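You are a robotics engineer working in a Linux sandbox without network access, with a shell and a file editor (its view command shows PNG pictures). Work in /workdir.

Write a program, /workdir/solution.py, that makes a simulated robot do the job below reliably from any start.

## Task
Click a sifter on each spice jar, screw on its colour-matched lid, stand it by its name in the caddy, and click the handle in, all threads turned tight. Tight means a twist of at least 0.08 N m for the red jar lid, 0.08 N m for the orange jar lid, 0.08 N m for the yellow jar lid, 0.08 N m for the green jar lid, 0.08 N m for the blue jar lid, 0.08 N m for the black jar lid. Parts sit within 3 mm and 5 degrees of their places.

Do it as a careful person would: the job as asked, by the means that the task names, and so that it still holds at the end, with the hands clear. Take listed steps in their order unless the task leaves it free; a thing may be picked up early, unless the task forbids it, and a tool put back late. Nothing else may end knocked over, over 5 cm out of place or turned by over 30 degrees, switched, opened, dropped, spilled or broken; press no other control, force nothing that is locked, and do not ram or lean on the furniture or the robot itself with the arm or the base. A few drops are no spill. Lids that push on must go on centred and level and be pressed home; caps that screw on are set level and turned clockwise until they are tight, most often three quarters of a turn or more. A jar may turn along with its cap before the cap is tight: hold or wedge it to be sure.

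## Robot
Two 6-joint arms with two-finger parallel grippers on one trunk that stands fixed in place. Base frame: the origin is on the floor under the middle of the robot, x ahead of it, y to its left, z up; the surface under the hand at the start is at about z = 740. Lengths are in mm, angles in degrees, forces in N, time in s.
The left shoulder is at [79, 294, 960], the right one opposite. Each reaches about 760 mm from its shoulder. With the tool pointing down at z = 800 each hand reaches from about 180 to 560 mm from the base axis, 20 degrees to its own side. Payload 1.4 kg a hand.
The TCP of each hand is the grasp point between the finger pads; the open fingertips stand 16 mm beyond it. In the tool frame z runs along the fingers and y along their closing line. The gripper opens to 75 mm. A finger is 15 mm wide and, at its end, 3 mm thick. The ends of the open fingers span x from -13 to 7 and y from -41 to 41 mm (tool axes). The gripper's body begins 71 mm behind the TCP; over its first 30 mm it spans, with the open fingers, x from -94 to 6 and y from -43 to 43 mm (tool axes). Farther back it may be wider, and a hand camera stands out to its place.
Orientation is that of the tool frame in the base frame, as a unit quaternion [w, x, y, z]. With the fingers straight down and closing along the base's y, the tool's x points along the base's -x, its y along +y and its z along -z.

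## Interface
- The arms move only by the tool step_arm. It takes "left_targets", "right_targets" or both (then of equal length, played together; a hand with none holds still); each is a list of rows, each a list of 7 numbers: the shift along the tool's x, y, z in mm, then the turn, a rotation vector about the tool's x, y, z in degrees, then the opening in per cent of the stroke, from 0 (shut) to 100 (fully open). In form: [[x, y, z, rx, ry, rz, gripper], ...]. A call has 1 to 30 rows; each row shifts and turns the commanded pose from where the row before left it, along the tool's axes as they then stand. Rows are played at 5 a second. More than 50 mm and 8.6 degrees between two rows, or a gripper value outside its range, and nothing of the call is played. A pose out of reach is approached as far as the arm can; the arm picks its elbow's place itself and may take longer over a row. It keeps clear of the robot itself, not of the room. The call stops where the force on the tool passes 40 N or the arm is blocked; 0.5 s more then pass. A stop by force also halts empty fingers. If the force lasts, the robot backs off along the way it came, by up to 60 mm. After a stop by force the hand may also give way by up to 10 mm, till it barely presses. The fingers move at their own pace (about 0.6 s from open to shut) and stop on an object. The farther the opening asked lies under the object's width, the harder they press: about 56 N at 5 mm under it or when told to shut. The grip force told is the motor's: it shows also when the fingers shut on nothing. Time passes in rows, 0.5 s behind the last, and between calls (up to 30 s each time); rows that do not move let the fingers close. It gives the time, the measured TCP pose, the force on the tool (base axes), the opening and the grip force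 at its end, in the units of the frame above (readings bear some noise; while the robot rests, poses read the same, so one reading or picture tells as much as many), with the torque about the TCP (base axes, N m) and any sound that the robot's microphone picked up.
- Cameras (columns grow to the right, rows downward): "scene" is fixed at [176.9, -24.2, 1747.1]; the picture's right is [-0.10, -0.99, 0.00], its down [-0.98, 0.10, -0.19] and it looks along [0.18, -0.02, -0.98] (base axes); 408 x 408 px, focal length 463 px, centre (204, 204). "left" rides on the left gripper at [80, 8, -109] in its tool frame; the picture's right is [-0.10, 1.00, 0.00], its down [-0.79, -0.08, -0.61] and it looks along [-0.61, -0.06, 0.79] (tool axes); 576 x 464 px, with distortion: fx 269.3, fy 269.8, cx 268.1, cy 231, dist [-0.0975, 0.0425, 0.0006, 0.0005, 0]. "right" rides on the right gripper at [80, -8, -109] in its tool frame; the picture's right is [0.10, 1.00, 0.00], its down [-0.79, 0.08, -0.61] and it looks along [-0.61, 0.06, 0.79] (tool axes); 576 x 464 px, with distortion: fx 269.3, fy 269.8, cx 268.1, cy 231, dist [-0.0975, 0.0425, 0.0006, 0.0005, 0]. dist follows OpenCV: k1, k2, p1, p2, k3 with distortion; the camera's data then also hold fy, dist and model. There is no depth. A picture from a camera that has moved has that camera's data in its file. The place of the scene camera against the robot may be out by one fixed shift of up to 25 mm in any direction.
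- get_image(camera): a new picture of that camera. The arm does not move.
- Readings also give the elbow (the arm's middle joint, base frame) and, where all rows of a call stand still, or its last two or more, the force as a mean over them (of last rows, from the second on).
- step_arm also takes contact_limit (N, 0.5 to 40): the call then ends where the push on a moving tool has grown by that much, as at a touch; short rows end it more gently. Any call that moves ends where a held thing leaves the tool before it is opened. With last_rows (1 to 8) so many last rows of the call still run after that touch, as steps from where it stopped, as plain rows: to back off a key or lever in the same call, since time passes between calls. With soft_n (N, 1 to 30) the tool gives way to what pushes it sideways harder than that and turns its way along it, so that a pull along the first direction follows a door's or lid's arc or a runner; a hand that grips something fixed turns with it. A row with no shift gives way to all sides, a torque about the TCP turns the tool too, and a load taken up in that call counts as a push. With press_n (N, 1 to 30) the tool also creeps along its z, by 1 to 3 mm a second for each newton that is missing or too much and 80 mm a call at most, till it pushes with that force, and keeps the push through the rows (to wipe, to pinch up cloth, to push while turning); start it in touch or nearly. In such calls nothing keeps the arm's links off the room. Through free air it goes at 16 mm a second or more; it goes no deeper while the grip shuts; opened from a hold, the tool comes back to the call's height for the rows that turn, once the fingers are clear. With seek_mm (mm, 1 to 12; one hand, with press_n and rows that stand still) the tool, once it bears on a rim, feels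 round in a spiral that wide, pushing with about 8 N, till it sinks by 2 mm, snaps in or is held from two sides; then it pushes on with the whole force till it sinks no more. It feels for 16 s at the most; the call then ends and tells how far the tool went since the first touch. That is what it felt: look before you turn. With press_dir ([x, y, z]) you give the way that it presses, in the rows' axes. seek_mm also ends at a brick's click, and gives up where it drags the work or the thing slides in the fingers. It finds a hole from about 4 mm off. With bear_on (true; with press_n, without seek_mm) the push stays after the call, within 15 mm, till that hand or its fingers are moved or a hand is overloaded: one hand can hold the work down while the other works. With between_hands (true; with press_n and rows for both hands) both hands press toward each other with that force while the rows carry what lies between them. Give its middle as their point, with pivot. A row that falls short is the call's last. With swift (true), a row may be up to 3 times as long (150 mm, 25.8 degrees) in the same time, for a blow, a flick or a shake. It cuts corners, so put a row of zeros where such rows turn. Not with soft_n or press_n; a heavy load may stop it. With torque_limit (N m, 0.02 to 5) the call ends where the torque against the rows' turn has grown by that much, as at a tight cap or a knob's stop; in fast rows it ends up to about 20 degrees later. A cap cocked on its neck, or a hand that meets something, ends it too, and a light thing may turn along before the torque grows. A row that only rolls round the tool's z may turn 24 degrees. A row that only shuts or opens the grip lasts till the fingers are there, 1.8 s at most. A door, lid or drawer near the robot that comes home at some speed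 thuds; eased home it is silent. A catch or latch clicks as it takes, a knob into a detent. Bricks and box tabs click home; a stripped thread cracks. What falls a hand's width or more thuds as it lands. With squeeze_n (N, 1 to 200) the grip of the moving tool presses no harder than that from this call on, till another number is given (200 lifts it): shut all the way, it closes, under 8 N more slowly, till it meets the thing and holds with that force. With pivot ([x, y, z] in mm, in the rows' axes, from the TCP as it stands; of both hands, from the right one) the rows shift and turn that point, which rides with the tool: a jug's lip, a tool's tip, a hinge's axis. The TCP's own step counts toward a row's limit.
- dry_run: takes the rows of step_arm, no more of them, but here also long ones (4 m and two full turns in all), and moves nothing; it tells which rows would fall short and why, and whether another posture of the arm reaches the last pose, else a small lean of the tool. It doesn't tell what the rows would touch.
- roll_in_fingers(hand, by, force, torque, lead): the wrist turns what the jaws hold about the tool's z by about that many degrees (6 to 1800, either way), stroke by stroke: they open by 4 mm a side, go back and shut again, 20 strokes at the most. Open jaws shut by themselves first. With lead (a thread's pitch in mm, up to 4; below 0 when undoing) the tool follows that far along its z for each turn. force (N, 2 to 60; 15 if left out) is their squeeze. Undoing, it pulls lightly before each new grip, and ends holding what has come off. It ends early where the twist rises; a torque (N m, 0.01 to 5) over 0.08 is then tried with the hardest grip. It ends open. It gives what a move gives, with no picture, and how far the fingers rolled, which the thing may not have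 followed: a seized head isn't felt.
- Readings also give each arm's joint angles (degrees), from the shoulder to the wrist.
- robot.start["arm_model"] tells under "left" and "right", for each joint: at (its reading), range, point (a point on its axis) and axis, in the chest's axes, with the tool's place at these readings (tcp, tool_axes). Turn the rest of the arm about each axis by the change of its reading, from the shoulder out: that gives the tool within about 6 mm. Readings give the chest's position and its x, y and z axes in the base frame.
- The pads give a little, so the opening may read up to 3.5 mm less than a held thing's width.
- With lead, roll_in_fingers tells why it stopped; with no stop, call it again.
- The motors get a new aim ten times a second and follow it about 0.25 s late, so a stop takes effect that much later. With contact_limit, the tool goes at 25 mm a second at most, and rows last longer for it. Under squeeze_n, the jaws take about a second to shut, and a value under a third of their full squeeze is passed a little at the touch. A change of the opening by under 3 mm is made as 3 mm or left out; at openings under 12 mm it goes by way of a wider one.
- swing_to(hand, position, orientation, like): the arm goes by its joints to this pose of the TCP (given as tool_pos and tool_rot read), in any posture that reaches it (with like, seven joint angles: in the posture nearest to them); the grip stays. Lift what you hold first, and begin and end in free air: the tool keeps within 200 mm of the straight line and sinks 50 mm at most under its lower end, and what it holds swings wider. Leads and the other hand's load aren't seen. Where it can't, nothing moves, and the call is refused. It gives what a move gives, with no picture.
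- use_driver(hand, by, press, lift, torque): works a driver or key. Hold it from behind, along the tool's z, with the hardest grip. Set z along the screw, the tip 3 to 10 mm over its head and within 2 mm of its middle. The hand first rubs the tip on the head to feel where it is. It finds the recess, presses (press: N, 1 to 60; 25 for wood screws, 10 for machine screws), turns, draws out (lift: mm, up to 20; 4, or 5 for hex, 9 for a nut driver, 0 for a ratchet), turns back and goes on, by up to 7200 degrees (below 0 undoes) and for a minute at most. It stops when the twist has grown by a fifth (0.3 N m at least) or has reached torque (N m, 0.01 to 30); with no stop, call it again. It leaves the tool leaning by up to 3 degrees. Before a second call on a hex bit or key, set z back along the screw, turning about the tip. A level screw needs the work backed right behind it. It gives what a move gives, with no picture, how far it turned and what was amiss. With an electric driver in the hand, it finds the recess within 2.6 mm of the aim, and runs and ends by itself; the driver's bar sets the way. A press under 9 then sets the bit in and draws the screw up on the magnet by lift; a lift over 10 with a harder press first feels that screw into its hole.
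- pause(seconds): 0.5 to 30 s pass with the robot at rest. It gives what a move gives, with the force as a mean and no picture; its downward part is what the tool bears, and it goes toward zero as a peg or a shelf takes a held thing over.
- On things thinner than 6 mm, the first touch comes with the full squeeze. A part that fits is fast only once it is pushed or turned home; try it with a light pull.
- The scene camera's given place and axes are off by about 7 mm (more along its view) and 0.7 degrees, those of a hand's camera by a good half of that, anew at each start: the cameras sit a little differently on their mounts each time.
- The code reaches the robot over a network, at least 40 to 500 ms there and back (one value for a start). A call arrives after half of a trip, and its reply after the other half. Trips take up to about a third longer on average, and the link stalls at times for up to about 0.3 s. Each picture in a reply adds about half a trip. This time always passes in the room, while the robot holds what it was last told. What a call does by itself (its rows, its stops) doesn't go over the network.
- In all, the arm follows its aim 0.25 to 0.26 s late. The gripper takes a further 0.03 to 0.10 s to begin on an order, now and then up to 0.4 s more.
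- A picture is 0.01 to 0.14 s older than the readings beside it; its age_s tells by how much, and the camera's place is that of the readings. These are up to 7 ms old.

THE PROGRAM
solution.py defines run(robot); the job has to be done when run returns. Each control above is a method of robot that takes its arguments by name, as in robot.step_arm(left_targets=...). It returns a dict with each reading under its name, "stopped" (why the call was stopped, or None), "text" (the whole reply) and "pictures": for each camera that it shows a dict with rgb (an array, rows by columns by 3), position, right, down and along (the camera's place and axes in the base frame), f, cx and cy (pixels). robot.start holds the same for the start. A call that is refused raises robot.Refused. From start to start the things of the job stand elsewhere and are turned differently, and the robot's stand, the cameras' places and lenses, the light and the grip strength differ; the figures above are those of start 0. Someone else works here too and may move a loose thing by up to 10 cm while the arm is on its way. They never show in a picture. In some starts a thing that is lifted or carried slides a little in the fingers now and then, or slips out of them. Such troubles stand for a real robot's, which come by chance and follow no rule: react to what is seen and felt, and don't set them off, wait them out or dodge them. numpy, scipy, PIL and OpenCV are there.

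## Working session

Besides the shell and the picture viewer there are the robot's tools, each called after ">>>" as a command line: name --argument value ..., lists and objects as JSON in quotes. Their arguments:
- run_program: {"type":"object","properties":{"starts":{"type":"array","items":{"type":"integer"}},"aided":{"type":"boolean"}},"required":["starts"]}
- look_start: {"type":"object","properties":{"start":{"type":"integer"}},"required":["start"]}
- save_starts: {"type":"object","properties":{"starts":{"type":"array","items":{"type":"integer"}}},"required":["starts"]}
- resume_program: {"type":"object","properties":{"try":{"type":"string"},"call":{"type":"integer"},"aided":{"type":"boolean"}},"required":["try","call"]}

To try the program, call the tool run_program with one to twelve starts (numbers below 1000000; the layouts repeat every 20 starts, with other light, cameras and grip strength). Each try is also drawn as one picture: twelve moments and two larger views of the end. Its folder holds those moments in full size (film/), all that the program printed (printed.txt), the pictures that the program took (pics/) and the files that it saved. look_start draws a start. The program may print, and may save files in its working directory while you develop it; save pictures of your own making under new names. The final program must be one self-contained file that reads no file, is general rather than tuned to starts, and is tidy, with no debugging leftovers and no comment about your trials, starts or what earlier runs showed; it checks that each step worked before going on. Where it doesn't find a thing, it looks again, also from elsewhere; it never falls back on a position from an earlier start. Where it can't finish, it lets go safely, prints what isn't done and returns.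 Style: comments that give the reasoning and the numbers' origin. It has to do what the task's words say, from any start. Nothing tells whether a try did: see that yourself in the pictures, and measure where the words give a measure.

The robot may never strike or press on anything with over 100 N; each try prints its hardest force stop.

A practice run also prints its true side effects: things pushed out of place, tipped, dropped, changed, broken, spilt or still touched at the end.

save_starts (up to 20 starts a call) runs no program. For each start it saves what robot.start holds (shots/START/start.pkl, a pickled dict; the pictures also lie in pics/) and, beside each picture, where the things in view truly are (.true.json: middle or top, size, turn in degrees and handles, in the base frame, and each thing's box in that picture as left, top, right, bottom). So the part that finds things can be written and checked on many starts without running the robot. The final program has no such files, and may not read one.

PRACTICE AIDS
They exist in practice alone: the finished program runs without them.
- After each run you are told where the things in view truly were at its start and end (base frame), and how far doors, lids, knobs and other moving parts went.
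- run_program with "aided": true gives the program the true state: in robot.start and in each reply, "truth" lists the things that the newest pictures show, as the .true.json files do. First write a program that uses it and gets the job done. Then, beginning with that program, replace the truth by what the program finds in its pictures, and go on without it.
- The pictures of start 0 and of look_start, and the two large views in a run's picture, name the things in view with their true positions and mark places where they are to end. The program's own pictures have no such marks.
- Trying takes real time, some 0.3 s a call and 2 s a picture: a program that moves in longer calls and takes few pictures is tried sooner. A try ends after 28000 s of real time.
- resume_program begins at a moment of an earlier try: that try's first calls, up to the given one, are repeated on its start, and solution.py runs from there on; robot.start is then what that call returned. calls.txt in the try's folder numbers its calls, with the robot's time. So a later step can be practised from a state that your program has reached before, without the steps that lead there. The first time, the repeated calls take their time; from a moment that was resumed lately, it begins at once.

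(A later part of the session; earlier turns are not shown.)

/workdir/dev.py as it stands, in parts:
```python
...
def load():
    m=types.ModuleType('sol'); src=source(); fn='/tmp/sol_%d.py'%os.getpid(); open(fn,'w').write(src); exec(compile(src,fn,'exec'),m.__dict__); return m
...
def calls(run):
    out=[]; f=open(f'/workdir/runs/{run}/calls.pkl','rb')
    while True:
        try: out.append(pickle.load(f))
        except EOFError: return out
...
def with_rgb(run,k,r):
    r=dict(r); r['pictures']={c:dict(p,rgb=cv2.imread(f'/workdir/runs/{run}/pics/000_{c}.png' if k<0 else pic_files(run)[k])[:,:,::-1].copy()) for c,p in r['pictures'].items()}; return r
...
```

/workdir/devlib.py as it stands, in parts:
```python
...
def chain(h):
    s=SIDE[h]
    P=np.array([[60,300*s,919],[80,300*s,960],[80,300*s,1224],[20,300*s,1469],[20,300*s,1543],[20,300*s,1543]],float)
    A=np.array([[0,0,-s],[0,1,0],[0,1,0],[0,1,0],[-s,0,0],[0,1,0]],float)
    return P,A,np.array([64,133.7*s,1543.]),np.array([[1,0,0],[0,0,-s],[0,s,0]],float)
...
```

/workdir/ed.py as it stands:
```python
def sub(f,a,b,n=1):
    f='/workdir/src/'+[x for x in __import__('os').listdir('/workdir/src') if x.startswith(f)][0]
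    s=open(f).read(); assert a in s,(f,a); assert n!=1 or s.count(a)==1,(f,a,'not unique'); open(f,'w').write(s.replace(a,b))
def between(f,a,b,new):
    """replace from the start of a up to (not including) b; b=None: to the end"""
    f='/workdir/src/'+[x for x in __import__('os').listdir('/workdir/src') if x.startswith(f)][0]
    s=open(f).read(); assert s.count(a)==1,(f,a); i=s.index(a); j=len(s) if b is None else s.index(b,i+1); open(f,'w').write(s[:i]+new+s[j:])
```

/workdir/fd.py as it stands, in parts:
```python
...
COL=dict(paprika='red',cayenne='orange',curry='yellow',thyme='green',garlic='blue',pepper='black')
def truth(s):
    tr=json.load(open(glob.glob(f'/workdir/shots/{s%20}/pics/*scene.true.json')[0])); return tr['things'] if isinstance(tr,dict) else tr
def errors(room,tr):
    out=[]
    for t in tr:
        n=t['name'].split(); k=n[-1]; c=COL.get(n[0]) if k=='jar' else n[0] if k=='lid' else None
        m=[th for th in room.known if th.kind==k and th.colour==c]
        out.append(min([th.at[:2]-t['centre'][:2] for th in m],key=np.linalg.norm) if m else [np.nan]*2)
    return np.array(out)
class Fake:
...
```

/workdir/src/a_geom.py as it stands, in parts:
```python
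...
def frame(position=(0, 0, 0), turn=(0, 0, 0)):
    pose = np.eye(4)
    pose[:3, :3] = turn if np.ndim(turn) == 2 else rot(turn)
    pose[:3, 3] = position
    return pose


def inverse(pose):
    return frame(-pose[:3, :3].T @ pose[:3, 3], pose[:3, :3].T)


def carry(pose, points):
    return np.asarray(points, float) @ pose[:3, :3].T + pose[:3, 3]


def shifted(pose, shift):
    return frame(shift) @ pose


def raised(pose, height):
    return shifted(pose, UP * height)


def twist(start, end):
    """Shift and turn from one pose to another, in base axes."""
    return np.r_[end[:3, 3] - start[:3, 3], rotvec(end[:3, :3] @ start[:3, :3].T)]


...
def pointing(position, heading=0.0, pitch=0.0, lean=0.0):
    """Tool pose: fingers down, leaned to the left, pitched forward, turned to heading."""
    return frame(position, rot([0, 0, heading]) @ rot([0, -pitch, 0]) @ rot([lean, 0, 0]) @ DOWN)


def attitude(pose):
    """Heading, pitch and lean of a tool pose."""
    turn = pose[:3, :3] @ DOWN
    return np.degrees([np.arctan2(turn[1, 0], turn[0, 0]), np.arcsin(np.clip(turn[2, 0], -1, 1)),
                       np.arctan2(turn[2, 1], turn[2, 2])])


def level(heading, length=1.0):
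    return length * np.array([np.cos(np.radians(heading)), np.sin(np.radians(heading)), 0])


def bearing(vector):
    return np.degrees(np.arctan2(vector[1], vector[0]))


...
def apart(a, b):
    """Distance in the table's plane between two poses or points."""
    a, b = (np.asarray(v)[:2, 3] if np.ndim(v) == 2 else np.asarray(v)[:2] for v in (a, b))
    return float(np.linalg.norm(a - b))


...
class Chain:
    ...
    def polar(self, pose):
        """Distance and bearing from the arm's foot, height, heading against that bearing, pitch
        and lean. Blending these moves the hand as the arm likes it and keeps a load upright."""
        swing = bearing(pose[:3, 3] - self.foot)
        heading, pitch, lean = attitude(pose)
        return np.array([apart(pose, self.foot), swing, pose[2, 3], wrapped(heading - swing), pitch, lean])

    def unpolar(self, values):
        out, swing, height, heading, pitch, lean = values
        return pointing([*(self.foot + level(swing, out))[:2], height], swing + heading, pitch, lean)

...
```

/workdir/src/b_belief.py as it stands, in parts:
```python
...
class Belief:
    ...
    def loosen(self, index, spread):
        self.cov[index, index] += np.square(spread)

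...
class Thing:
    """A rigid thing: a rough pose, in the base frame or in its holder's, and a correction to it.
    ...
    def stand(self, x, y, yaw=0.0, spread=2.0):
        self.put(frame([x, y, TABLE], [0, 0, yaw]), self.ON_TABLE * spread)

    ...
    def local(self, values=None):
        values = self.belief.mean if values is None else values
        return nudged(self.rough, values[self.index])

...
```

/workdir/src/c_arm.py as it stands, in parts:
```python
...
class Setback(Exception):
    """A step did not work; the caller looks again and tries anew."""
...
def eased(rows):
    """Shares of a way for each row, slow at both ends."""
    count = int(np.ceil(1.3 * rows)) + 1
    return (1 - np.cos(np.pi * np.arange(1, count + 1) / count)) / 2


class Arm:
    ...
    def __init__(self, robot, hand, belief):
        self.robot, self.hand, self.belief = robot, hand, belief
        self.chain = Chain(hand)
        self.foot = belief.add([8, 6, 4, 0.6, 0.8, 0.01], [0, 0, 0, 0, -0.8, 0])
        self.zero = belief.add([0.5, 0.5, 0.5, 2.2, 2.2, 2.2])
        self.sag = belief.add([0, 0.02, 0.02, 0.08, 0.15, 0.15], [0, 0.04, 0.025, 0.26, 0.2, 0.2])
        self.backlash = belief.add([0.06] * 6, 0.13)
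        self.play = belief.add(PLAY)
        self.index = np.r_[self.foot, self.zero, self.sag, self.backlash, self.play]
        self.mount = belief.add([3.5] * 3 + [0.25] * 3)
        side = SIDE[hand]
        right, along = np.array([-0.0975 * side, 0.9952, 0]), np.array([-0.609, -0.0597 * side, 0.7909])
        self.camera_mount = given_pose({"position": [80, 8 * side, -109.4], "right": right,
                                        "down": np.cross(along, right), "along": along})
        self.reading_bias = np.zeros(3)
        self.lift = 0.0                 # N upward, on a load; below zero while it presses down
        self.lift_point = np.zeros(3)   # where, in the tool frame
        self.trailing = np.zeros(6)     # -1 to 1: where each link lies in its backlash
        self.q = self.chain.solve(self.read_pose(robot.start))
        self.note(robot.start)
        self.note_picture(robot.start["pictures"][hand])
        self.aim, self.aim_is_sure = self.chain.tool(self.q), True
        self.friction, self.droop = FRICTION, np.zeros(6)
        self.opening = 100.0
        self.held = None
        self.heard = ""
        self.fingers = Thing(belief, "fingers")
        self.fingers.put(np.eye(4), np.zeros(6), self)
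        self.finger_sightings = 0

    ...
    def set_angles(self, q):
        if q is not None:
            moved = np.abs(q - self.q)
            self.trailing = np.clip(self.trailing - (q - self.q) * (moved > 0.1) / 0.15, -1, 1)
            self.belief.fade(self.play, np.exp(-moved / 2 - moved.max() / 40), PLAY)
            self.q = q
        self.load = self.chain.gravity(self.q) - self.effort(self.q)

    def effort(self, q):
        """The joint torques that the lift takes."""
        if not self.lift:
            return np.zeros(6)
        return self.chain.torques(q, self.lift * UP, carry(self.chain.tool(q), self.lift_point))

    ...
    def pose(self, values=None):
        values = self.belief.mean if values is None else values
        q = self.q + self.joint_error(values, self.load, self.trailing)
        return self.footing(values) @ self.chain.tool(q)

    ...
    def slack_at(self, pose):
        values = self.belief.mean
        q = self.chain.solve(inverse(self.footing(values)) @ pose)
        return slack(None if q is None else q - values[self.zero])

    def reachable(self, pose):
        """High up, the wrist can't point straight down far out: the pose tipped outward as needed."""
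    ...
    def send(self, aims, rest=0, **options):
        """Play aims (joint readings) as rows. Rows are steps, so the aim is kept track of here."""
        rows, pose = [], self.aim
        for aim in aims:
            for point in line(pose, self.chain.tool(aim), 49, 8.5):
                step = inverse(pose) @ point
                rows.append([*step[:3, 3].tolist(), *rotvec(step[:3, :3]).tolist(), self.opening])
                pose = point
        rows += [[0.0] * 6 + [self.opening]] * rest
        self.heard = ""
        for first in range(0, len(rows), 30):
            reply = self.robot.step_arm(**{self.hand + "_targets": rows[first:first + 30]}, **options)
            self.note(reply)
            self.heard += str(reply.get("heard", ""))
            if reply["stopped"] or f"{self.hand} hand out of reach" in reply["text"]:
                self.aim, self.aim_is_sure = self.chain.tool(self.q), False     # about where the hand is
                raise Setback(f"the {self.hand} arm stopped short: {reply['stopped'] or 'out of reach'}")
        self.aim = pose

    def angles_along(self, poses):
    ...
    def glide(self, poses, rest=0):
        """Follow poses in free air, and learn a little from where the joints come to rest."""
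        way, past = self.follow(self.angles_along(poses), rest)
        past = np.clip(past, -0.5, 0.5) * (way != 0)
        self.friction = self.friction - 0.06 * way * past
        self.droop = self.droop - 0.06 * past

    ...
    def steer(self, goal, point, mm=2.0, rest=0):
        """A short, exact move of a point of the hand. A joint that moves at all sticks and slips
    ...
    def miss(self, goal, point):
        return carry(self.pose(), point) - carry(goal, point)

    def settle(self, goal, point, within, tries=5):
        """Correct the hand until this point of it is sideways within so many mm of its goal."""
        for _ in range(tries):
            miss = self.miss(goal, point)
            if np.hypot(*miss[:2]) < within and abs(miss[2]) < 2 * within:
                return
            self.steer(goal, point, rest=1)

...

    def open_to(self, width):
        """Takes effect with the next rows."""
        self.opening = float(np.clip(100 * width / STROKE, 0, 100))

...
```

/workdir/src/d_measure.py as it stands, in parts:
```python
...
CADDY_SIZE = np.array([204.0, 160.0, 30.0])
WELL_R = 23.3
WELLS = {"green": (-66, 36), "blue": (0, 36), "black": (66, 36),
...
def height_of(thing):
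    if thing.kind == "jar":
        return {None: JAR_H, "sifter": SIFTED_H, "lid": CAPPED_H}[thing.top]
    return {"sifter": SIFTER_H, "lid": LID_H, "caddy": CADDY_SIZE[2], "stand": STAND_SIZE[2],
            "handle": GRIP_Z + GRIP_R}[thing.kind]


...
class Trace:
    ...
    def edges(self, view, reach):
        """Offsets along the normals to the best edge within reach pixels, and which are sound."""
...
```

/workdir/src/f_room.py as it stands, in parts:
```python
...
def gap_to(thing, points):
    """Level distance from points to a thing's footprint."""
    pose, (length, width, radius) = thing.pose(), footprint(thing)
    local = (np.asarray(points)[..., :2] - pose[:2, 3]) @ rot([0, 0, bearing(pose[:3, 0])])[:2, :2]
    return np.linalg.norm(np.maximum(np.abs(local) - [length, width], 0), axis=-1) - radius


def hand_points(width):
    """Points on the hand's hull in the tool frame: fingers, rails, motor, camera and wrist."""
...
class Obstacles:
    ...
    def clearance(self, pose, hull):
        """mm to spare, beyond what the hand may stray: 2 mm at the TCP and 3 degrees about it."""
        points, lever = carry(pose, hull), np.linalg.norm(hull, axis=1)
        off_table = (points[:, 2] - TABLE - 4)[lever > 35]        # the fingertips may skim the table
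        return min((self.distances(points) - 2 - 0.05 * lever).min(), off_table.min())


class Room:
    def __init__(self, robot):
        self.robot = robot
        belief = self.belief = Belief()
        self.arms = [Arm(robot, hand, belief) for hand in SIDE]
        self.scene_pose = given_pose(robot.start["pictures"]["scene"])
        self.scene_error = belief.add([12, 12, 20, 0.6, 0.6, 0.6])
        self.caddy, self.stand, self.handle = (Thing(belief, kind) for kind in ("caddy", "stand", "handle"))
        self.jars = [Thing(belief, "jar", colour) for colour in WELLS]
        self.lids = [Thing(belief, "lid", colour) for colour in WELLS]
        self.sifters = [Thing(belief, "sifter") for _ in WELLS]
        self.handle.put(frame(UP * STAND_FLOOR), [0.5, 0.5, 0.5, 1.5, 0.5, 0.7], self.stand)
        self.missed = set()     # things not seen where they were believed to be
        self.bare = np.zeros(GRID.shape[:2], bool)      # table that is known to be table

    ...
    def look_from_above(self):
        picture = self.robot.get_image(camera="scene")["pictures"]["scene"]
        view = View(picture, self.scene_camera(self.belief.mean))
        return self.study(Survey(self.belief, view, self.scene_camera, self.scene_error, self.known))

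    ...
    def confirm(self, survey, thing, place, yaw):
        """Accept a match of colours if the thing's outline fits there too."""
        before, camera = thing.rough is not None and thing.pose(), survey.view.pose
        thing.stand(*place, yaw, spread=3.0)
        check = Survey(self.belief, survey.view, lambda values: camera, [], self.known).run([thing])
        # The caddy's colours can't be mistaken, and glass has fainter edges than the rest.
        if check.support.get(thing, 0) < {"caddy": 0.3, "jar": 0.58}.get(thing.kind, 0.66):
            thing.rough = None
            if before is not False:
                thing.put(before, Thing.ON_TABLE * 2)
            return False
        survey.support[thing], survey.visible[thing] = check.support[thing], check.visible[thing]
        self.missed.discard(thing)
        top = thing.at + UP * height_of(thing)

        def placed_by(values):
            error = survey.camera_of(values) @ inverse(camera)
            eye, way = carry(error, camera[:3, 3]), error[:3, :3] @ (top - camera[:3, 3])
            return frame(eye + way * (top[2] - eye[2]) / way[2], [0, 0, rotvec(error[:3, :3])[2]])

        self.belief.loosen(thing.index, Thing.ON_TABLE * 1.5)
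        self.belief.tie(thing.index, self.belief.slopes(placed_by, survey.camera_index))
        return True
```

View /workdir/v/a.png

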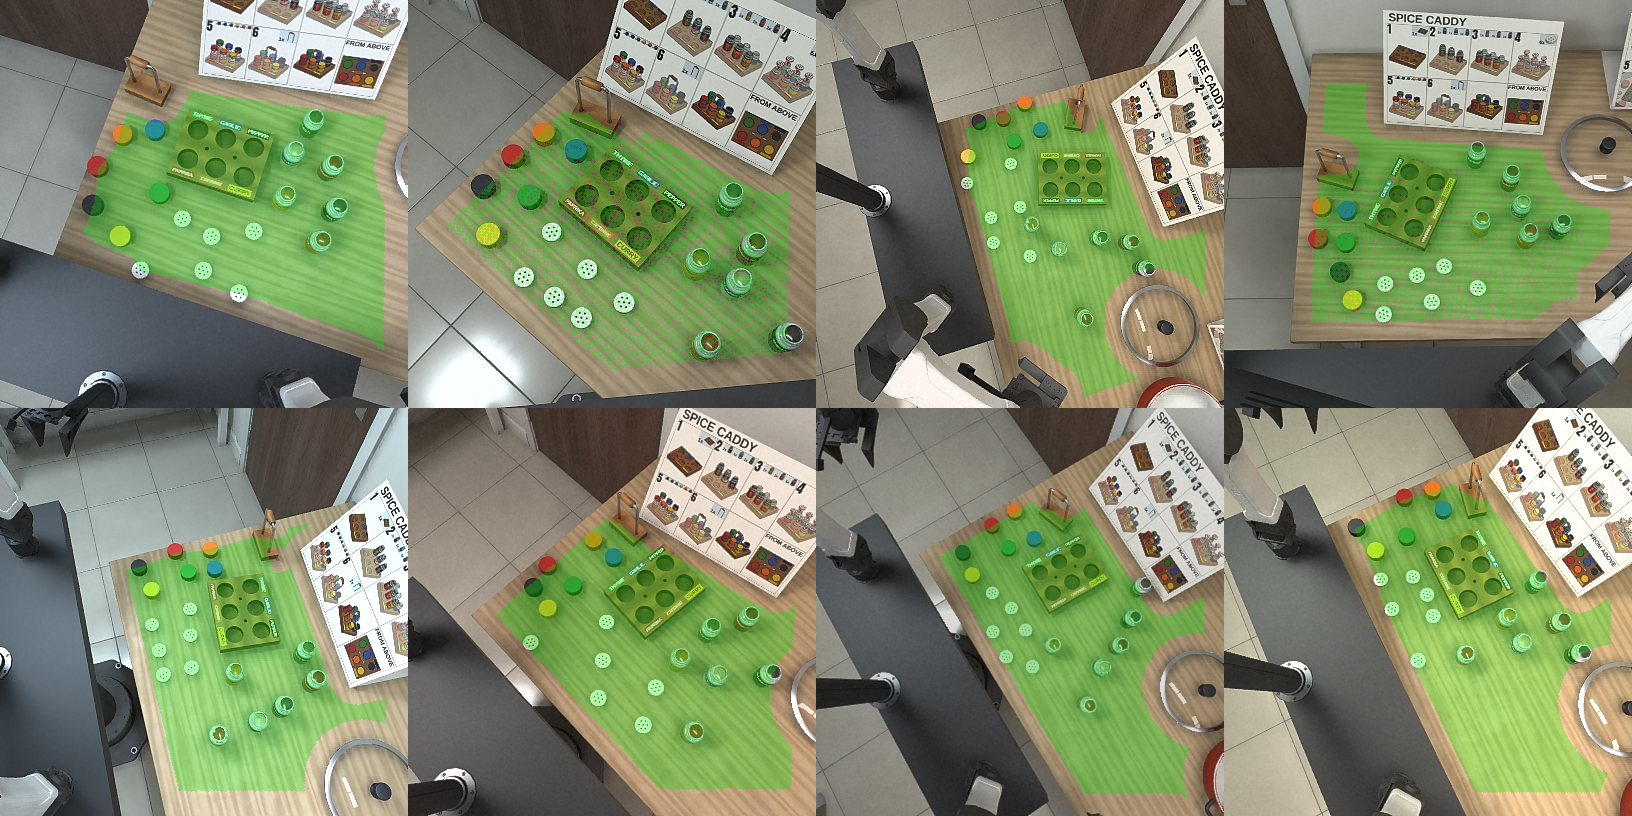

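```bash
cd /workdir && python3 - <<'EOF'
from ed import *
sub('f','{"caddy": 0.3, "jar": 0.58}','{"caddy": 0.3, "stand": 0.5, "jar": 0.58}')
sub('f',"# The caddy's colours can't be mistaken, and glass has fainter edges than the rest.","# The caddy's colours can't be mistaken; wood on wood and glass have faint edges.")
sub('d','WELL_R = 23.3','WELL_R, WELL_FLOOR = 23.3, 10.0')
EOF
cat > src/g_plan.py <<'EOF'


# --------------------------------------------------------------------------
# Planning: which arm holds a thing how, and by which way it goes
# --------------------------------------------------------------------------

BITE = np.array([-1.0, 0.0, 8.0])       # the point of the pads that a thing's axis runs through
PITCHES = (0, 10, 20, 30, 40, 50, -12)  # forward for reach, back to lift the camera over the plate
SLACK = 3.5                             # degrees kept from any joint's limit when planning
SPARE = 15.0                            # the fingers open this much wider than what they take
TURN_OPENING = 62.0


def width_of(thing):
    return 2 * {"sifter": SIFTER_R, "lid": LID_R, "jar": LID_R, "handle": GRIP_R}[thing.kind]


def bite_height(thing, pitch):
    if thing.kind == "sifter":
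        # As deep as the fingertips' lower corner allows, with 1.4 mm left over the table.
        return 1.4 + 8.1 * np.cos(np.radians(pitch)) + 5.4 * abs(np.sin(np.radians(pitch)))
    if thing.kind == "lid":
        return 13.0
    return CAPPED_H - 10 if thing.top == "lid" else 48.0     # an open jar by its body, above its weight


def grasp(thing, base, heading, pitch):
    """The tool's pose that holds a round thing whose underside is at base."""
    return pointing(base + UP * bite_height(thing, pitch), heading, pitch) @ frame(-BITE)


def hull_of(thing):
    """Points round the underside of a thing, in its own frame."""
    if thing.kind == "handle":
        return np.array([[x, 0, z] for x in (-LEG_X, LEG_X) for z in (0, 40)], float)
    return np.vstack([arc(width_of(thing) / 2, 0, 10)[0], np.zeros(3)])


def comfort(arm, pose, hull, obstacles):
    """How good a pose is to work in, with 35 mm of straight lift from it; None if it won't do."""
    free = min(arm.slack_at(pose), arm.slack_at(raised(pose, 35)))
    clear = obstacles.clearance(pose, hull) if free >= SLACK else -1
    if clear < 0:
        return None
    return min(free, 14) / 14 + min(clear, 10) / 6 - abs(arm.chain.polar(pose)[3]) / 250


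def headings(arm, base):
    return bearing(base - arm.chain.foot) + np.arange(-110, 111, 10)


class Planner(Room):
    def holds(self, thing, base, grips=None, ignore=()):
        """For each grip (arm, pitch) that can hold the thing at base: its merit and best heading.
        A round thing may be taken at one heading and set down at another, but only at one pitch."""
        obstacles = self.obstacles(thing, *ignore)
        hull, found = hand_points(width_of(thing) + SPARE), {}
        for arm, pitch in grips or itertools.product(self.arms, PITCHES):
            if apart(base, arm.chain.foot) > 540 + 4 * max(pitch, 0):
                continue
            options = [(comfort(arm, grasp(thing, base, heading, pitch), hull, obstacles), heading)
                       for heading in headings(arm, base)]
            options = [(merit - abs(pitch) / 90 - self.mishaps(thing, arm, pitch), heading)
                       for merit, heading in options if merit is not None]
            if options:
                found[arm, pitch] = max(options)
        return found

    def mishaps(self, thing, arm, pitch):
        return 0.7 * self.failed.count((thing, arm, pitch))

    def turning_range(self, arm, jar, base):
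        """The widest run of headings through which the upright hand can turn a lid on this jar."""
        lid, obstacles, hull = self.lids_by_colour[jar.colour], self.obstacles(jar), hand_points(TURN_OPENING)
        best, run = [], []
        for heading in headings(arm, base)[1:-1]:
            fits = comfort(arm, grasp(lid, base + UP * (CAPPED_H - LID_H), heading, 0), hull, obstacles)
            run = run + [heading] if fits is not None else []
            best = max(best, run, key=len)
        return (best[0], best[-1]) if len(best) > 12 else None

    def spots(self, thing, gap):
        """Free places for a thing, every 12 mm, and how far each is from the nearest other thing."""
        places = GRID[::4, ::4][self.bare[::4, ::4]]
        gaps = np.min([gap_to(t, places) for t in self.known if t is not thing and t.holder is None], 0)
        gaps -= width_of(thing) / 2
        return np.c_[places, np.full(len(places), TABLE)][gaps > gap], gaps[gaps > gap]

    def best_spot(self, thing, gap, liking, judge):
        """The free place that judge rates best, out of the likeliest few dozen that lie apart."""
        places, gaps = self.spots(thing, gap)
        likings = np.minimum(gaps, 50) / 40 + liking(places)
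        tried, found = [], []
        for i in np.argsort(-likings):
            if len(found) == 6 or len(tried) == 80:
                break
            if all(apart(places[i], other) > 25 for other in tried):
                tried.append(places[i])
                merit = judge(places[i])
                if merit is not None:
                    found.append((merit + likings[i], i))
        return places[max(found)[1]] if found else None

    def halfway(self, thing, here, there):
        """A place to which a thing can be taken with a grip of here, to go on with one of there."""
        def best(grips):
            ranked = sorted(grips, key=grips.get, reverse=True)
            return [grip for arm in self.arms for grip in [g for g in ranked if g[0] is arm][:2]]

        def judge(place):
            middle = self.holds(thing, place, set(best(here) + best(there)))
            legs = shared(here, middle), shared(middle, there)
            return None if None in legs else legs[0][0] + legs[1][0]

        def liking(places):
            beyond = [np.min([np.maximum(distances(places, arm.chain.foot) - 400 - 4 * pitch, 0)
                              for arm, pitch in best(grips)], 0) for grips in (here, there)]
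            return -sum(beyond) / 60 - np.maximum(290 - places[:, 0], 0) / 60 - distances(places, thing.at) / 800

        return self.best_spot(thing, 12, liking, judge) if here and there else None

    def bench(self, jar, here):
        """A place to which a jar can be taken and at which a lid can be turned on it, best by the
        arm that can also fetch that lid."""
        lid = self.lids_by_colour[jar.colour]
        fetchers = [arm for arm, _ in self.holds(lid, lid.at, [(arm, 0) for arm in self.arms])]
        others = [other for other in self.jars if other is not jar and other in self.known]

        def judge(place):
            ranges = {arm: self.turning_range(arm, jar, place) for arm in self.arms}
            merits = [(span[1] - span[0]) / 100 + (arm in fetchers) for arm, span in ranges.items() if span]
            leg = merits and shared(here, self.holds(jar, place, list(here)))
            return leg[0] + max(merits) if leg else None

        def liking(places):
            beyond = {arm: np.maximum(distances(places, arm.chain.foot) - 410, 0) / 25 for arm in self.arms}
            crowding = sum(np.maximum(95 - distances(places, other.at), 0) for other in others) / 15
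            return (np.max([(arm in fetchers) / 2 - beyond[arm] for arm in self.arms], 0) - crowding
                    - np.maximum(265 - places[:, 0], 0) / 25 - distances(places, jar.at) / 500)

        return self.best_spot(jar, 22, liking, judge) if here else None

    def handle_grasps(self, arm, target):
        """Ways for this arm to take the handle where it is and hold it at target, or half a turn
        from there: merit, the tool's pose in the handle's frame, and that turn. The bar is round,
        so the fingers may come from any side as long as they close across it."""
        hull, source, found = hand_points(width_of(self.handle) + 2 * SPARE), self.handle.pose(), []
        obstacles = self.obstacles(self.handle)
        for azimuth, tilt, sign in itertools.product(range(0, 360, 8), range(0, 61, 6), (1, -1)):
            fingers = level(azimuth, np.sin(np.radians(tilt))) - UP * np.cos(np.radians(tilt))
            across = sign * np.cross([1, 0, 0], fingers) / np.hypot(*fingers[1:])
            grip = frame(UP * GRIP_Z, np.c_[np.cross(across, fingers), across, fingers]) @ frame(-BITE)
            taking = comfort(arm, source @ grip, hull, obstacles)
            for turn in (0, 180) if taking is not None else ():
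                setting = comfort(arm, target @ frame(turn=[0, 0, turn]) @ grip, hull, obstacles)
                if setting is not None:
                    # The camera should have both legs' ends well in its picture.
                    ends = carry(inverse(grip @ arm.camera_mount), [[-LEG_X, 0, 0], [LEG_X, 0, 0]])
                    outside = np.maximum(np.abs(ends[:, :2] / ends[:, 2:]) - [0.8, 0.7], 0).max()
                    found.append((taking + setting - tilt / 60 - 4 * outside, grip, turn))
        return found

    def route(self, arm, goal):
        """Poses to goal: straight there if that is clear, else up, across as low as is clear, and down."""
        start, hull = arm.pose(), hand_points(max(arm.width, arm.opening * STROKE / 100))
        if arm.held:
            hull = np.vstack([hull, carry(arm.held.local(), hull_of(arm.held))])
        obstacles, ends = self.obstacles(), np.array([arm.chain.polar(start), arm.chain.polar(goal)])

        def leg(first, last):
            way = twist(arm.chain.unpolar(first), arm.chain.unpolar(last))
            rows = max(np.linalg.norm(way[:3]) / (28 if arm.held else 36),
                       np.abs(last - first + [0, 0, 0, last[1] - first[1], 0, 0])[[1, 3, 4, 5]].max() / 6.5)
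            return [arm.reachable(arm.chain.unpolar(first + (last - first) * share))
                    for share in eased(rows)] if rows > 0.05 else []

        for height in [0, *np.arange(ends[:, 2].min() + 20, 1070, 20)]:
            tops = ends.copy()
            tops[:, 2] = np.maximum(tops[:, 2], height)
            across = leg(*tops)
            if all(pose is not None and obstacles.clearance(pose, hull) > 7 for pose in across):
                poses = leg(ends[0], tops[0]) + across + leg(tops[1], ends[1])
                if all(pose is not None for pose in poses):
                    return poses
        raise Setback(f"no clear way for the {arm.hand} arm")


def distances(places, point):
    return np.linalg.norm(places[:, :2] - point[:2], axis=1)


def shared(here, there):
    """The best grip that serves at both places: merit, arm, pitch and the two headings."""
    options = [(here[grip][0] + there[grip][0], *grip, here[grip][1], there[grip][1])
               for grip in here if grip in there]
    return max(options, key=lambda option: option[0], default=None)
EOF
cat > lay.py <<'EOF'
from fd import *
L={}
for s in range(20):
    st=pickle.load(open(f'shots/{s}/start.pkl','rb')); pic=st['pictures']['scene']
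    if s in (3,5,7,8,13,14,15,16):
        r=f'012_start{s}'; pic=with_rgb(r,0,[x for x in calls(r) if x[0]=='get_image'][0][2])['pictures']['scene']
    room=Room(Fake(st,pic)); sv=room.look_from_above(); tr=truth(s); items=[]
    for t in tr:
        n=t['name'].split(); k=n[-1]; items.append((k,COL.get(n[0]) if k=='jar' else n[0] if k=='lid' else None,np.array(t['centre'][:2],float),t['yaw']))
    e=errors(room,tr); ok=np.linalg.norm(e-np.nanmedian(e,0),axis=1)<15; P=np.array([i[2] for i in items]); M=np.linalg.lstsq(np.c_[(P+e)[ok],np.ones(ok.sum())],P[ok],rcond=None)[0]
    for t in room.known:
        p=np.r_[t.at[:2],1]@M
        if t.kind!='handle' and (t.kind=='stand' or str(t) in('blue lid','black lid') or t.kind=='sifter' and min(apart(p,i[2]) for i in items)>40): items.append((t.kind,t.colour,p,bearing(t.pose()[:3,0])))
    if s==12: items.append(('stand',None,np.array([600,265.]),90))
    L[s]=items; print(s,len(items),end='; ')
pickle.dump(L,open('layouts.pkl','wb'))
EOF
python3 lay.py
```

```text
0 20; 1 20; 2 19; 3 20; 4 20; 5 20; 6 20; 7 20; 8 20; 9 20; 10 20; 11 19; 12 19; 13 20; 14 20; 15 20; 16 20; 17 20; 18 20; 19 20; 
```

```bash
cd /workdir && df -h /workdir /tmp | cat; du -sh runs; cat > src/h_job.py <<'EOF'


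# --------------------------------------------------------------------------
# Skills
# --------------------------------------------------------------------------

SQUEEZE = {"sifter": 30, "lid": 40, "jar": 40, "handle": 56}    # N
WEIGHT = {"sifter": 0.0, "lid": 0.1, "jar": 1.2, "handle": 0.6}  # N, by how far each pulls the hand down
THREAD_PITCH = 4.0
SIFTER_RESTS, LID_RESTS = 73.0, 67.0    # their undersides when laid on a jar, before the click or turn
TIGHT = 0.13                            # N m: the 0.08 asked for, and a margin for the reading's error


class Hands(Planner):
    def park(self, arm):
        """Out to the side, where it is clear of the other arm and of the scene camera's view."""
        if not arm.parked:
            side = SIDE[arm.hand]
            arm.glide(self.route(arm, pointing([200, 480 * side, 1000], 50 * side)))
            arm.parked = True

    def travel(self, arm, goal):
        self.park(next(other for other in self.arms if other is not arm))
        arm.parked = False
        arm.glide(self.route(arm, goal))

    def overview(self):
        for arm in self.arms:
            self.park(arm)
        return self.look_from_above()

    def expect(self, arm, *things):
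        """Look, and make sure that these things, and what the hand holds, are where they should be."""
        held, before = arm.held, [thing.at for thing in things]
        for slide in (1, 3):
            if held:
                if not arm.still_holds():
                    raise Setback(f"the {held} slipped out")
                # Between flat pads a thing can slide and turn in their plane only.
                self.belief.loosen(held.index, slide * np.array([0.8, 0.05, 0.8, 0.1, 1.0, 0.1]))
            survey = self.look(arm)
            if not held or survey.sees(held):
                break
        else:
            raise Setback(f"the {held} doesn't lie in the fingers as it should")
        for thing, place in zip(things, before):
            if not survey.sees(thing):
                self.missed.add(thing.holder or thing)
                raise Setback(f"the {thing} isn't to be seen in its place")
            if apart(thing.at, place) > 12:
                raise Setback(f"the {thing} has been moved")

    def aimed(self, arm, base, heading):
        """The tool's pose, at this heading, that has the held thing upright with its underside at base."""
        local = arm.held.local()
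        axis = local[:3, 2]
        pose = pointing([0, 0, 0], heading, np.degrees(np.arctan2(-axis[0], -axis[2])))
        pose = frame(turn=np.degrees(np.cross(pose[:3, :3] @ axis, UP))) @ pose
        return shifted(pose, base - (pose @ local)[:3, 3])

    def clasp(self, arm, thing):
        """Shut the fingers on a thing and note how it lies between them."""
        arm.grip(0, squeeze_n=SQUEEZE[thing.kind])
        arm.send([], rest=2)
        if abs(arm.width - (width_of(thing) - 1.5)) > 3:      # the pads give by 1.5 mm
            raise Setback(f"the fingers shut to {arm.width:.0f} mm on the {thing}")
        local = inverse(arm.pose()) @ thing.pose()
        # The pads centre it and square it up.
        axis, pivot = (local[:3, 0], UP * GRIP_Z) if thing is self.handle else (local[:3, 2], UP * 0)
        local = frame(local[:3, 3], rot(np.degrees(np.cross(axis, axis * [1, 0, 1]))) @ local[:3, :3])
        bite = pivot if thing is self.handle else UP * bite_height(thing, 0)
        local[:3, 3] += (carry(inverse(arm.pose()) @ thing.pose(), bite) * [1, 0, 1]) - carry(local, bite)
        thing.put(local, [0.6, 0.3, 0.6, 0.3, 0.6, 0.3], arm)
        arm.take(thing, WEIGHT[thing.kind])

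    def pick(self, arm, thing, pitch, heading):
        self.attempt = (thing, arm, pitch)
        above = height_of(thing) - bite_height(thing, pitch) + 32
        arm.open_to(width_of(thing) + SPARE)
        self.travel(arm, raised(grasp(thing, thing.at, heading, pitch), above))
        self.expect(arm, thing)
        goal = grasp(thing, thing.at, heading, pitch)
        arm.slide(goal, mm=9)
        arm.settle(goal, BITE, 1.0, tries=2)
        self.clasp(arm, thing)

    def let_go(self, arm, rise, spare=SPARE):
        arm.take(None, 0.0)
        arm.grip(arm.width + spare)
        arm.slide(arm.reachable(raised(arm.pose(), rise)), mm=12)

    def set_down(self, arm, place, heading):
        thing = arm.held
        self.travel(arm, self.aimed(arm, place + UP * 18, heading))
        self.expect(arm)
        if min(gap_to(t, place) for t in self.known if t.holder is None) < width_of(thing) / 2 + 4:
            raise Setback("the place for setting it down is taken")
        arm.slide(self.aimed(arm, place - UP * 2, heading), mm=3)
        thing.stand(*thing.at[:2])
        self.let_go(arm, height_of(thing) - bite_height(thing, 0) + 32)
        self.expect(arm, thing)

    def shift(self, thing, place, here):
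        _, arm, pitch, taking, setting = shared(here, self.holds(thing, place, list(here)))
        self.pick(arm, thing, pitch, taking)
        self.set_down(arm, place, setting)

    def insert(self, arm, goal, seat, mouth, depth):
        """Lower the held thing into or over something. goal gives the tool's pose for a height of
        its underside; it has gone in once it sinks from mouth to near depth under a light push."""
        self.travel(arm, goal(mouth + 20))
        self.expect(arm, seat)
        for attempt in range(8):
            point = arm.held.local()[:3, 3]
            arm.slide(goal(mouth + 4), mm=5)
            self.expect(arm, seat)
            # If it keeps landing on the rim, the picture misleads: feel round it in a widening spiral.
            aside = level(137.5 * attempt, 0.8 * np.sqrt(max(attempt - 1, 0)))
            arm.settle(shifted(goal(mouth + 3), aside), point, 0.5)
            arm.steer(shifted(goal(depth), aside), point, mm=1.5)
            arm.bear([goal(depth)] * 2, [2, 4], point, rest=1)
            if arm.miss(goal(depth), point)[2] < (mouth - depth) / 2:
                return
            arm.take(arm.held, WEIGHT[arm.held.kind])
        raise Setback(f"the {arm.held} keeps landing on the rim of the {seat}")

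    def press_home(self, arm, pose, forces):
        """Push harder and harder until something clicks."""
        point, arm.heard = arm.held.local()[:3, 3], ""
        for force in forces:
            arm.bear([pose] * 3, np.linspace(-arm.lift, force, 4)[1:], point, rest=2)
            if any(sound in arm.heard for sound in ("snap", "click")):
                break
        clicked = any(sound in arm.heard for sound in ("snap", "click"))
        self.ease_off(arm, pose)
        return clicked

    def ease_off(self, arm, pose):
        arm.bear([pose] * 4, -arm.lift * np.array([0.65, 0.35, 0.1, 0]), arm.lift_point)

    def click_sifter(self, sifter, jar, arm, pitch, taking, setting):
        def goal(height):
            return self.aimed(arm, jar.at + UP * height, setting)

        self.pick(arm, sifter, pitch, taking)
        self.insert(arm, goal, jar, JAR_H, SIFTER_RESTS)
        if not self.press_home(arm, goal(SIFTED_H - SIFTER_H), (15, 23, 31)):
            raise Setback(f"the sifter didn't click on the {jar}")
        self.sifters.remove(sifter)
        jar.top = "sifter"
        self.belief.loosen(jar.index, Thing.ON_TABLE)
        self.let_go(arm, 35)
        self.expect(arm, jar)

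    def put_lid_on(self, lid, jar, arm, taking, span):
        self.pick(arm, lid, 0, taking)
        self.insert(arm, lambda height: self.aimed(arm, jar.at + UP * height, span[1]), jar, SIFTED_H, LID_RESTS)
        self.lids.remove(lid)
        jar.top = "lid"
        self.belief.loosen(jar.index, Thing.ON_TABLE)
        self.turn_lid(arm, lid, jar, span)

    def regrip_lid(self, arm, lid, jar, span):
        """Take hold of a lid that is on its jar, at the start of the turning range."""
        self.travel(arm, grasp(lid, jar.at + UP * (CAPPED_H - LID_H + 45), span[1], 0))

    def turn_lid(self, arm, lid, jar, span):
        """Turn in strokes until the twist has grown to TIGHT. The hand bears down on the lid, which
        holds the jar by its friction on the table: 6 mN m for each newton, so 0.18 N m at 30 N."""
        heading, turned, twists = span[1], 0.0, []
        while turned < 1000:
            if heading < span[0] + 5:
                self.ease_off(arm, self.aimed(arm, lid.at, heading))
                self.wind_back(arm, lid, jar, span)
                heading = span[1]
            # The thread is started gently; the twist then rises over the last 50 degrees.
            force = 8 if turned < 90 else 30
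            rising = len(twists) > 2 and twists[-1] - np.median(twists) > 0.03
            step, height = min(15 if rising else 45 if turned < 270 else 25, heading - span[0]), lid.at[2] - TABLE
            shares = np.linspace(0, 1, int(step / 7) + 3)[1:]
            poses = [self.aimed(arm, jar.at + UP * (height - THREAD_PITCH * step * share / 360), heading - step * share)
                     for share in shares]
            arm.bear(poses, np.interp(shares, [0, 0.6], [-arm.lift, force]), lid.local()[:3, 3], rest=2)
            heading, turned = heading - step, turned + step
            if not arm.still_holds():
                raise Setback(f"the {lid} slipped out")
            if force == 30:
                twists.append(arm.twist)
            if len(twists) > 2 and arm.twist - np.percentile(twists, 30) > TIGHT:
                self.tight.add(jar)
                break
        self.ease_off(arm, self.aimed(arm, lid.at, heading))
        jar.stand(*lid.at[:2])
        self.let_go(arm, 40)
        self.expect(arm, jar)

    def wind_back(self, arm, lid, jar, span):
        base = np.r_[jar.at[:2], lid.at[2]]
        lid.put(frame(base), np.zeros(6))
        arm.take(None, 0.0)
        arm.grip(TURN_OPENING)
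        start = attitude(arm.pose())[0]
        sweep = (span[1] - start) % 360
        arm.glide([grasp(lid, base, start + sweep * share, 0) for share in eased(sweep / 7)])
        arm.settle(grasp(lid, base, span[1], 0), BITE, 1.0, tries=2)
        self.clasp(arm, lid)

    def stand_in_well(self, jar, arm, pitch, taking, setting):
        def goal(height):
            return self.aimed(arm, self.well(jar, height), setting)

        self.pick(arm, jar, pitch, taking)
        self.insert(arm, goal, self.caddy, CADDY_SIZE[2], WELL_FLOOR)
        jar.put(frame([*WELLS[jar.colour], WELL_FLOOR]), [0.5, 0.5, 0.5, 1, 1, 0.01], self.caddy)
        self.belief.loosen(self.caddy.index, Thing.ON_TABLE * 0.5)
        self.let_go(arm, 40, spare=11)
        self.expect(arm, jar)

    def well(self, jar, height=WELL_FLOOR):
        return carry(self.caddy.pose(), [*WELLS[jar.colour], height])

    def fit_handle(self, arm, grip, turn):
        raise Setback("not written")


# --------------------------------------------------------------------------
# The job
# --------------------------------------------------------------------------

# Places (for the left arm; mirrored for the right), heading, pitch and lean from which a hand's camera
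# looks the table over. They differ in every joint, which tells the joints' errors apart.
LOOKOUTS = (((310, 100, 955), -5, 5, 0), ((420, 110, 955), 5, 22, -10), ((330, 280, 940), 15, 10, 10),
            ((320, 30, 935), -70, 10, -12), ((340, 60, 935), 35, 15, 0))


class Job(Hands):
    def get_bearings(self):
        self.map_table(self.overview().view)
        for arm in self.arms:
            side = SIDE[arm.hand]
            for (x, y, z), heading, pitch, lean in LOOKOUTS:
                self.travel(arm, pointing([x, y * side, z], heading * side, pitch, lean * side))
                self.look(arm)

    def keen(self, arm):
        """Changing arms takes time."""
        return 0.0 if arm.parked else 0.6

    def nearest_foot(self, point):
        return min(apart(point, arm.chain.foot) for arm in self.arms)

    def relays(self, thing, here, there):
        place = self.halfway(thing, here, there)
        if place is not None:
            yield lambda: self.shift(thing, place, here)

    def bench_steps(self):
        """Lids are turned with the hand upright, which only reaches 46 cm: bring the jars within that."""
        for jar in sorted(self.jars_at_hand(), key=lambda jar: self.nearest_foot(jar.at)):
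            if jar not in self.tight and not any(self.turning_range(arm, jar, jar.at) for arm in self.arms):
                here = self.holds(jar, jar.at)
                place = self.bench(jar, here)
                if place is not None:
                    yield lambda: self.shift(jar, place, here)

    def sifter_steps(self):
        sifters, jars = [s for s in self.sifters if s in self.known], [j for j in self.jars_at_hand() if not j.top]
        if not (sifters and jars):
            return
        heres = {sifter: self.holds(sifter, sifter.at) for sifter in sifters}
        theres = {jar: self.holds(sifters[0], jar.at + UP * SIFTER_RESTS, ignore=[jar]) for jar in jars}
        ways = {sifter: [(shared(heres[sifter], theres[jar]), jar) for jar in jars
                         if shared(heres[sifter], theres[jar])] for sifter in sifters}
        # The sifter with the fewest jars open to it chooses first.
        for sifter in sorted(sifters, key=lambda s: (not ways[s], len(ways[s]), self.nearest_foot(s.at))):
            if ways[sifter]:
                way, jar = max(ways[sifter], key=lambda option: option[0][0] + self.keen(option[0][1]))
                yield lambda: self.click_sifter(sifter, jar, *way[1:])
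            else:
                yield from self.relays(sifter, heres[sifter], max(theres.values(), key=len))

    def lid_steps(self):
        options = []
        for jar in self.jars_at_hand():
            lid = self.lids_by_colour[jar.colour]
            if jar.top == "sifter" and lid in self.known:
                spans = {arm: self.turning_range(arm, jar, jar.at) for arm in self.arms}
                there = {(arm, 0): ((span[1] - span[0]) / 100, span) for arm, span in spans.items() if span}
                here = self.holds(lid, lid.at)
                way = shared(here, there)
                rank = way[0] / 10 + self.keen(way[1]) if way else max([self.keen(a) for a, _ in here] + [0])
                options.append((rank, lid, jar, way, here, there))
        for _, lid, jar, way, here, there in sorted(options, key=lambda option: -option[0]):
            if way:
                yield lambda: self.put_lid_on(lid, jar, way[1], *way[3:])
            else:
                yield from self.relays(lid, here, there)

    def well_steps(self):
        """Far wells first: reaching for them, the hand's camera passes low over the near ones."""
        jars = [jar for jar in self.jars_at_hand() if jar in self.tight]
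        for jar in sorted(jars, key=lambda jar: -self.nearest_foot(self.well(jar)) - self.well(jar)[0] / 2):
            here, there = self.holds(jar, jar.at), self.holds(jar, self.well(jar))
            way = shared(here, there)
            if way:
                yield lambda: self.stand_in_well(jar, *way[1:])
            else:
                yield from self.relays(jar, here, there)

    def handle_steps(self):
        if self.handle.holder is self.stand and all(jar.holder is self.caddy for jar in self.jars):
            target = self.caddy.pose() @ frame(UP * HANDLE_FLOOR)
            options = [(merit, arm, grip, turn) for arm in self.arms
                       for merit, grip, turn in self.handle_grasps(arm, target)]
            if options:
                yield lambda: self.fit_handle(*max(options, key=lambda option: option[0])[1:])

    def jars_at_hand(self):
        return [jar for jar in self.jars if jar in self.known and jar.holder is None]

    def next_step(self):
        stages = (self.bench_steps, self.sifter_steps, self.lid_steps, self.well_steps, self.handle_steps)
        return next(itertools.chain.from_iterable(stage() for stage in stages), None)

    def recover(self):
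        raise NotImplementedError

    def work(self):
        self.get_bearings()
        for _ in range(90):
            try:
                if self.missed:
                    self.overview()
                    self.missed.clear()
                step = self.next_step()
                if step is None:
                    return
                step()
            except Setback as setback:
                print(setback)
                self.failed.append(self.attempt)
                self.recover()


def run(robot):
    Job(robot).work()
EOF
python3 - <<'EOF'
from ed import *
sub('d','WELL_R, WELL_FLOOR = 23.3, 10.0','WELL_R, WELL_FLOOR, HANDLE_FLOOR = 23.3, 10.0, 10.0')
sub('c','''        self.heard = ""
        for first''','''        for first''')
sub('c','''        self.held = None
''','''        self.held, self.held_width = None, 0.0
        self.parked = False
''')
sub('c','''    def open_to(self, width):''','''    def take(self, thing, weight):
        self.held, self.held_width, self.lift = thing, self.width, weight
        self.lift_point = thing.local()[:3, 3] if thing else np.zeros(3)

    def still_holds(self):
        return self.width > self.held_width - 5

    def open_to(self, width):''')
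sub('f','''        self.missed = set() ''','''        self.lids_by_colour = {lid.colour: lid for lid in self.lids}
        self.tight = set()      # jars whose lids are tight
        self.failed, self.attempt = [], None        # grips (thing, arm, pitch) that went wrong; the last one
        self.missed = set() ''')
EOF
cat > sim.py <<'EOF'
"""offline planner test: perfect arms, no pictures"""
from dev import *
S=load(); globals().update({k:v for k,v in S.__dict__.items() if not k.startswith('__')})
L=pickle.load(open('layouts.pkl','rb'))
class Seen:
    def sees(s,t): return True
def send(a,aims,rest=0,**o):
    a.rows=getattr(a,'rows',0)+len(aims)+rest+3
    if aims: a.set_angles(a.target if a.lift<0 else aims[-1]-GIVE*a.effort(aims[-1])); 
    if not a.held: a.width=a.opening*.75
    a.heard='snap'
def follow(a,path,rest=0):
    a.rows=getattr(a,'rows',0)+len(path)+rest+3
    if path: a.set_angles(path[-1])
    if not a.held: a.width=a.opening*.75
    return np.zeros(6),np.zeros(6)
def bear(a,poses,forces,point,rest=0):
    a.lift_point=point; a.lift=-forces[-1]; follow(a,a.angles_along(poses),rest); a.heard='snap'
Arm.send=send; Arm.follow=follow; Arm.bear=bear
class J(Job):
    def look(s,a): s.pics+=1; return Seen()
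    def look_from_above(s): return type('x',(),{'view':None})
    def map_table(s,v): pass
    def clasp(s,a,t):
        g=a.grip; a.grip=lambda *k,**o:None; a.send=lambda *k,**o:None; a.width=width_of(t)-1.5; a.opening=0; Job.clasp(s,a,t); del a.grip,a.send
    def turn_lid(s,a,lid,jar,span):
        s.log+='/%d'%(span[1]-span[0]); a.glide([s.aimed(a,lid.at,h) for h in np.arange(span[1],span[0],-7)]); s.tight.add(jar); s.let_go(a,40)
    def pick(s,a,t,p,h): s.log+=' %s%s%s%d'%(a.hand[0].upper(),(t.colour or '')[:3],t.kind[0],p); Job.pick(s,a,t,p,h)
    def set_down(s,a,p,h): s.log+='>(%d,%d)'%tuple(p[:2]); Job.set_down(s,a,p,h)
    def fit_handle(s,a,grip,turn):
        f=grip[:3,2]; s.log+=' HANDLE %s tilt %d az %d'%(a.hand,np.degrees(np.arccos(-f[2])),bearing(f)); s.handle.holder=s.caddy
    def recover(s): import traceback; traceback.print_exc(); raise StopIteration
def make(s,items):
    st=pickle.load(open(f'shots/{s}/start.pkl','rb')); j=J(type('r',(),{'start':st})); j.log=''; j.pics=0
    for k,c,p,yaw in items: next(t for t in j.things if t.kind==k and t.colour==c and t.rough is None).stand(*p,yaw)
    for t in j.things:
        if t.rough is None:
            free=np.min([gap_to(o,GRID) for o in j.known],0); d=np.linalg.norm(GRID-([300,-60] if t.kind=='sifter' else [290,200]),axis=-1)+1000*(free<45); t.stand(*GRID[np.unravel_index(d.argmin(),d.shape)])
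    m=np.zeros(GRID.shape[:2],np.uint8); pts=[t.at[:2] for t in j.known]; lo=min(t.at[0] for t in j.sifters); pts.append(np.array([lo+20,min(t.at[1] for t in j.jars)-30]))
    cv2.fillConvexPoly(m,cv2.convexHull(np.array([(p-GRID[0,0])[::-1]/CELL for p in pts],np.int32)),1); j.bare=m>0
    return j
if __name__=='__main__':
  for s in map(int,sys.argv[1:]):
    j=make(s,L[s]); t=time.time()
    try: j.work()
    except StopIteration: pass
    print(s,'%.0fs'%(time.time()-t),'robot %.0fs'%(sum(a.rows for a in j.arms)/5),'pics',j.pics,'DONE' if j.handle.holder is j.caddy else 'LEFT %s'%[str(x) for x in j.jars if x.holder is None],j.log,flush=True)
EOF
export OMP_NUM_THREADS=1 OPENBLAS_NUM_THREADS=1; (python3 sim.py 0 1 > /tmp/s1.txt 2>&1 &) ; python3 sim.py 3 5 2>&1 | tail -30; sleep 5; tail -30 /tmp/s1.txt
```

```text
Filesystem      Size  Used Avail Use% Mounted on
/dev/vda        252G  1.8G   80G   3% /
/dev/vda        252G  1.8G   80G   3% /
265M	runs
3 12s robot 641s pics 88 DONE  Rredj20>(420,108) Rbluj10>(264,12) Rgrej20>(324,108) Rs-12 Rs-12 Rs0 Rs0 Ls0 Lgrel0/200 Lblul0/200 Loral0>(348,-12) Roral0/200 Rblal0/200 Lgrej30 Ryell0/200 Rbluj20 Ls-12 Lredl0/200 Rblaj10 Lredj10 Roraj0 Ryelj0 HANDLE left tilt 29 az -104
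5 7s robot 343s pics 54 LEFT ['green jar', 'blue jar', 'red jar', 'orange jar']  Rs0 Rs0 Rs0 Rs10 Rs0 Rs20 Lblal-12>(324,0) Lyell0>(288,-84) Ryell0/200 Rblal0/180 Rblaj0 Ryelj0
0 12s robot 655s pics 97 DONE  Rredj0>(348,-276) Rgrej10>(396,84) Rblaj20>(300,-360) Rs-12 Rs10 Rs0 Rs0 Rs0 Ls0 Lgrel0/200 Lblul0>(300,-12) Rblal-12>(276,-108) Rblul0/200 Rblal0/200 Ryell0/200 Lredl0>(288,-12) Loral0>(288,84) Rredl0/200 Roral0/200 Lyelj30 Roraj30 Rredj20 Rbluj20 Rblaj30 Lgrej20 HANDLE left tilt 18 az -104
1 12s robot 658s pics 97 DONE  Rblaj20>(372,-228) Rgrej20>(324,-312) Rredj50>(444,180) Rs0 Rs0 Rs0 Rs0 Rs20 Ls0 Lredl0/200 Lgrel-12>(288,36) Lblul0>(288,-60) Lblal0>(336,-12) Loral0>(372,72) Rgrel0/200 Rblul0/200 Rblal0/200 Roral0/200 Ryell0/200 Lblaj40 Ryelj40 Rbluj50 Roraj30 Lgrej50 Lredj10 HANDLE left tilt 42 az -136
```

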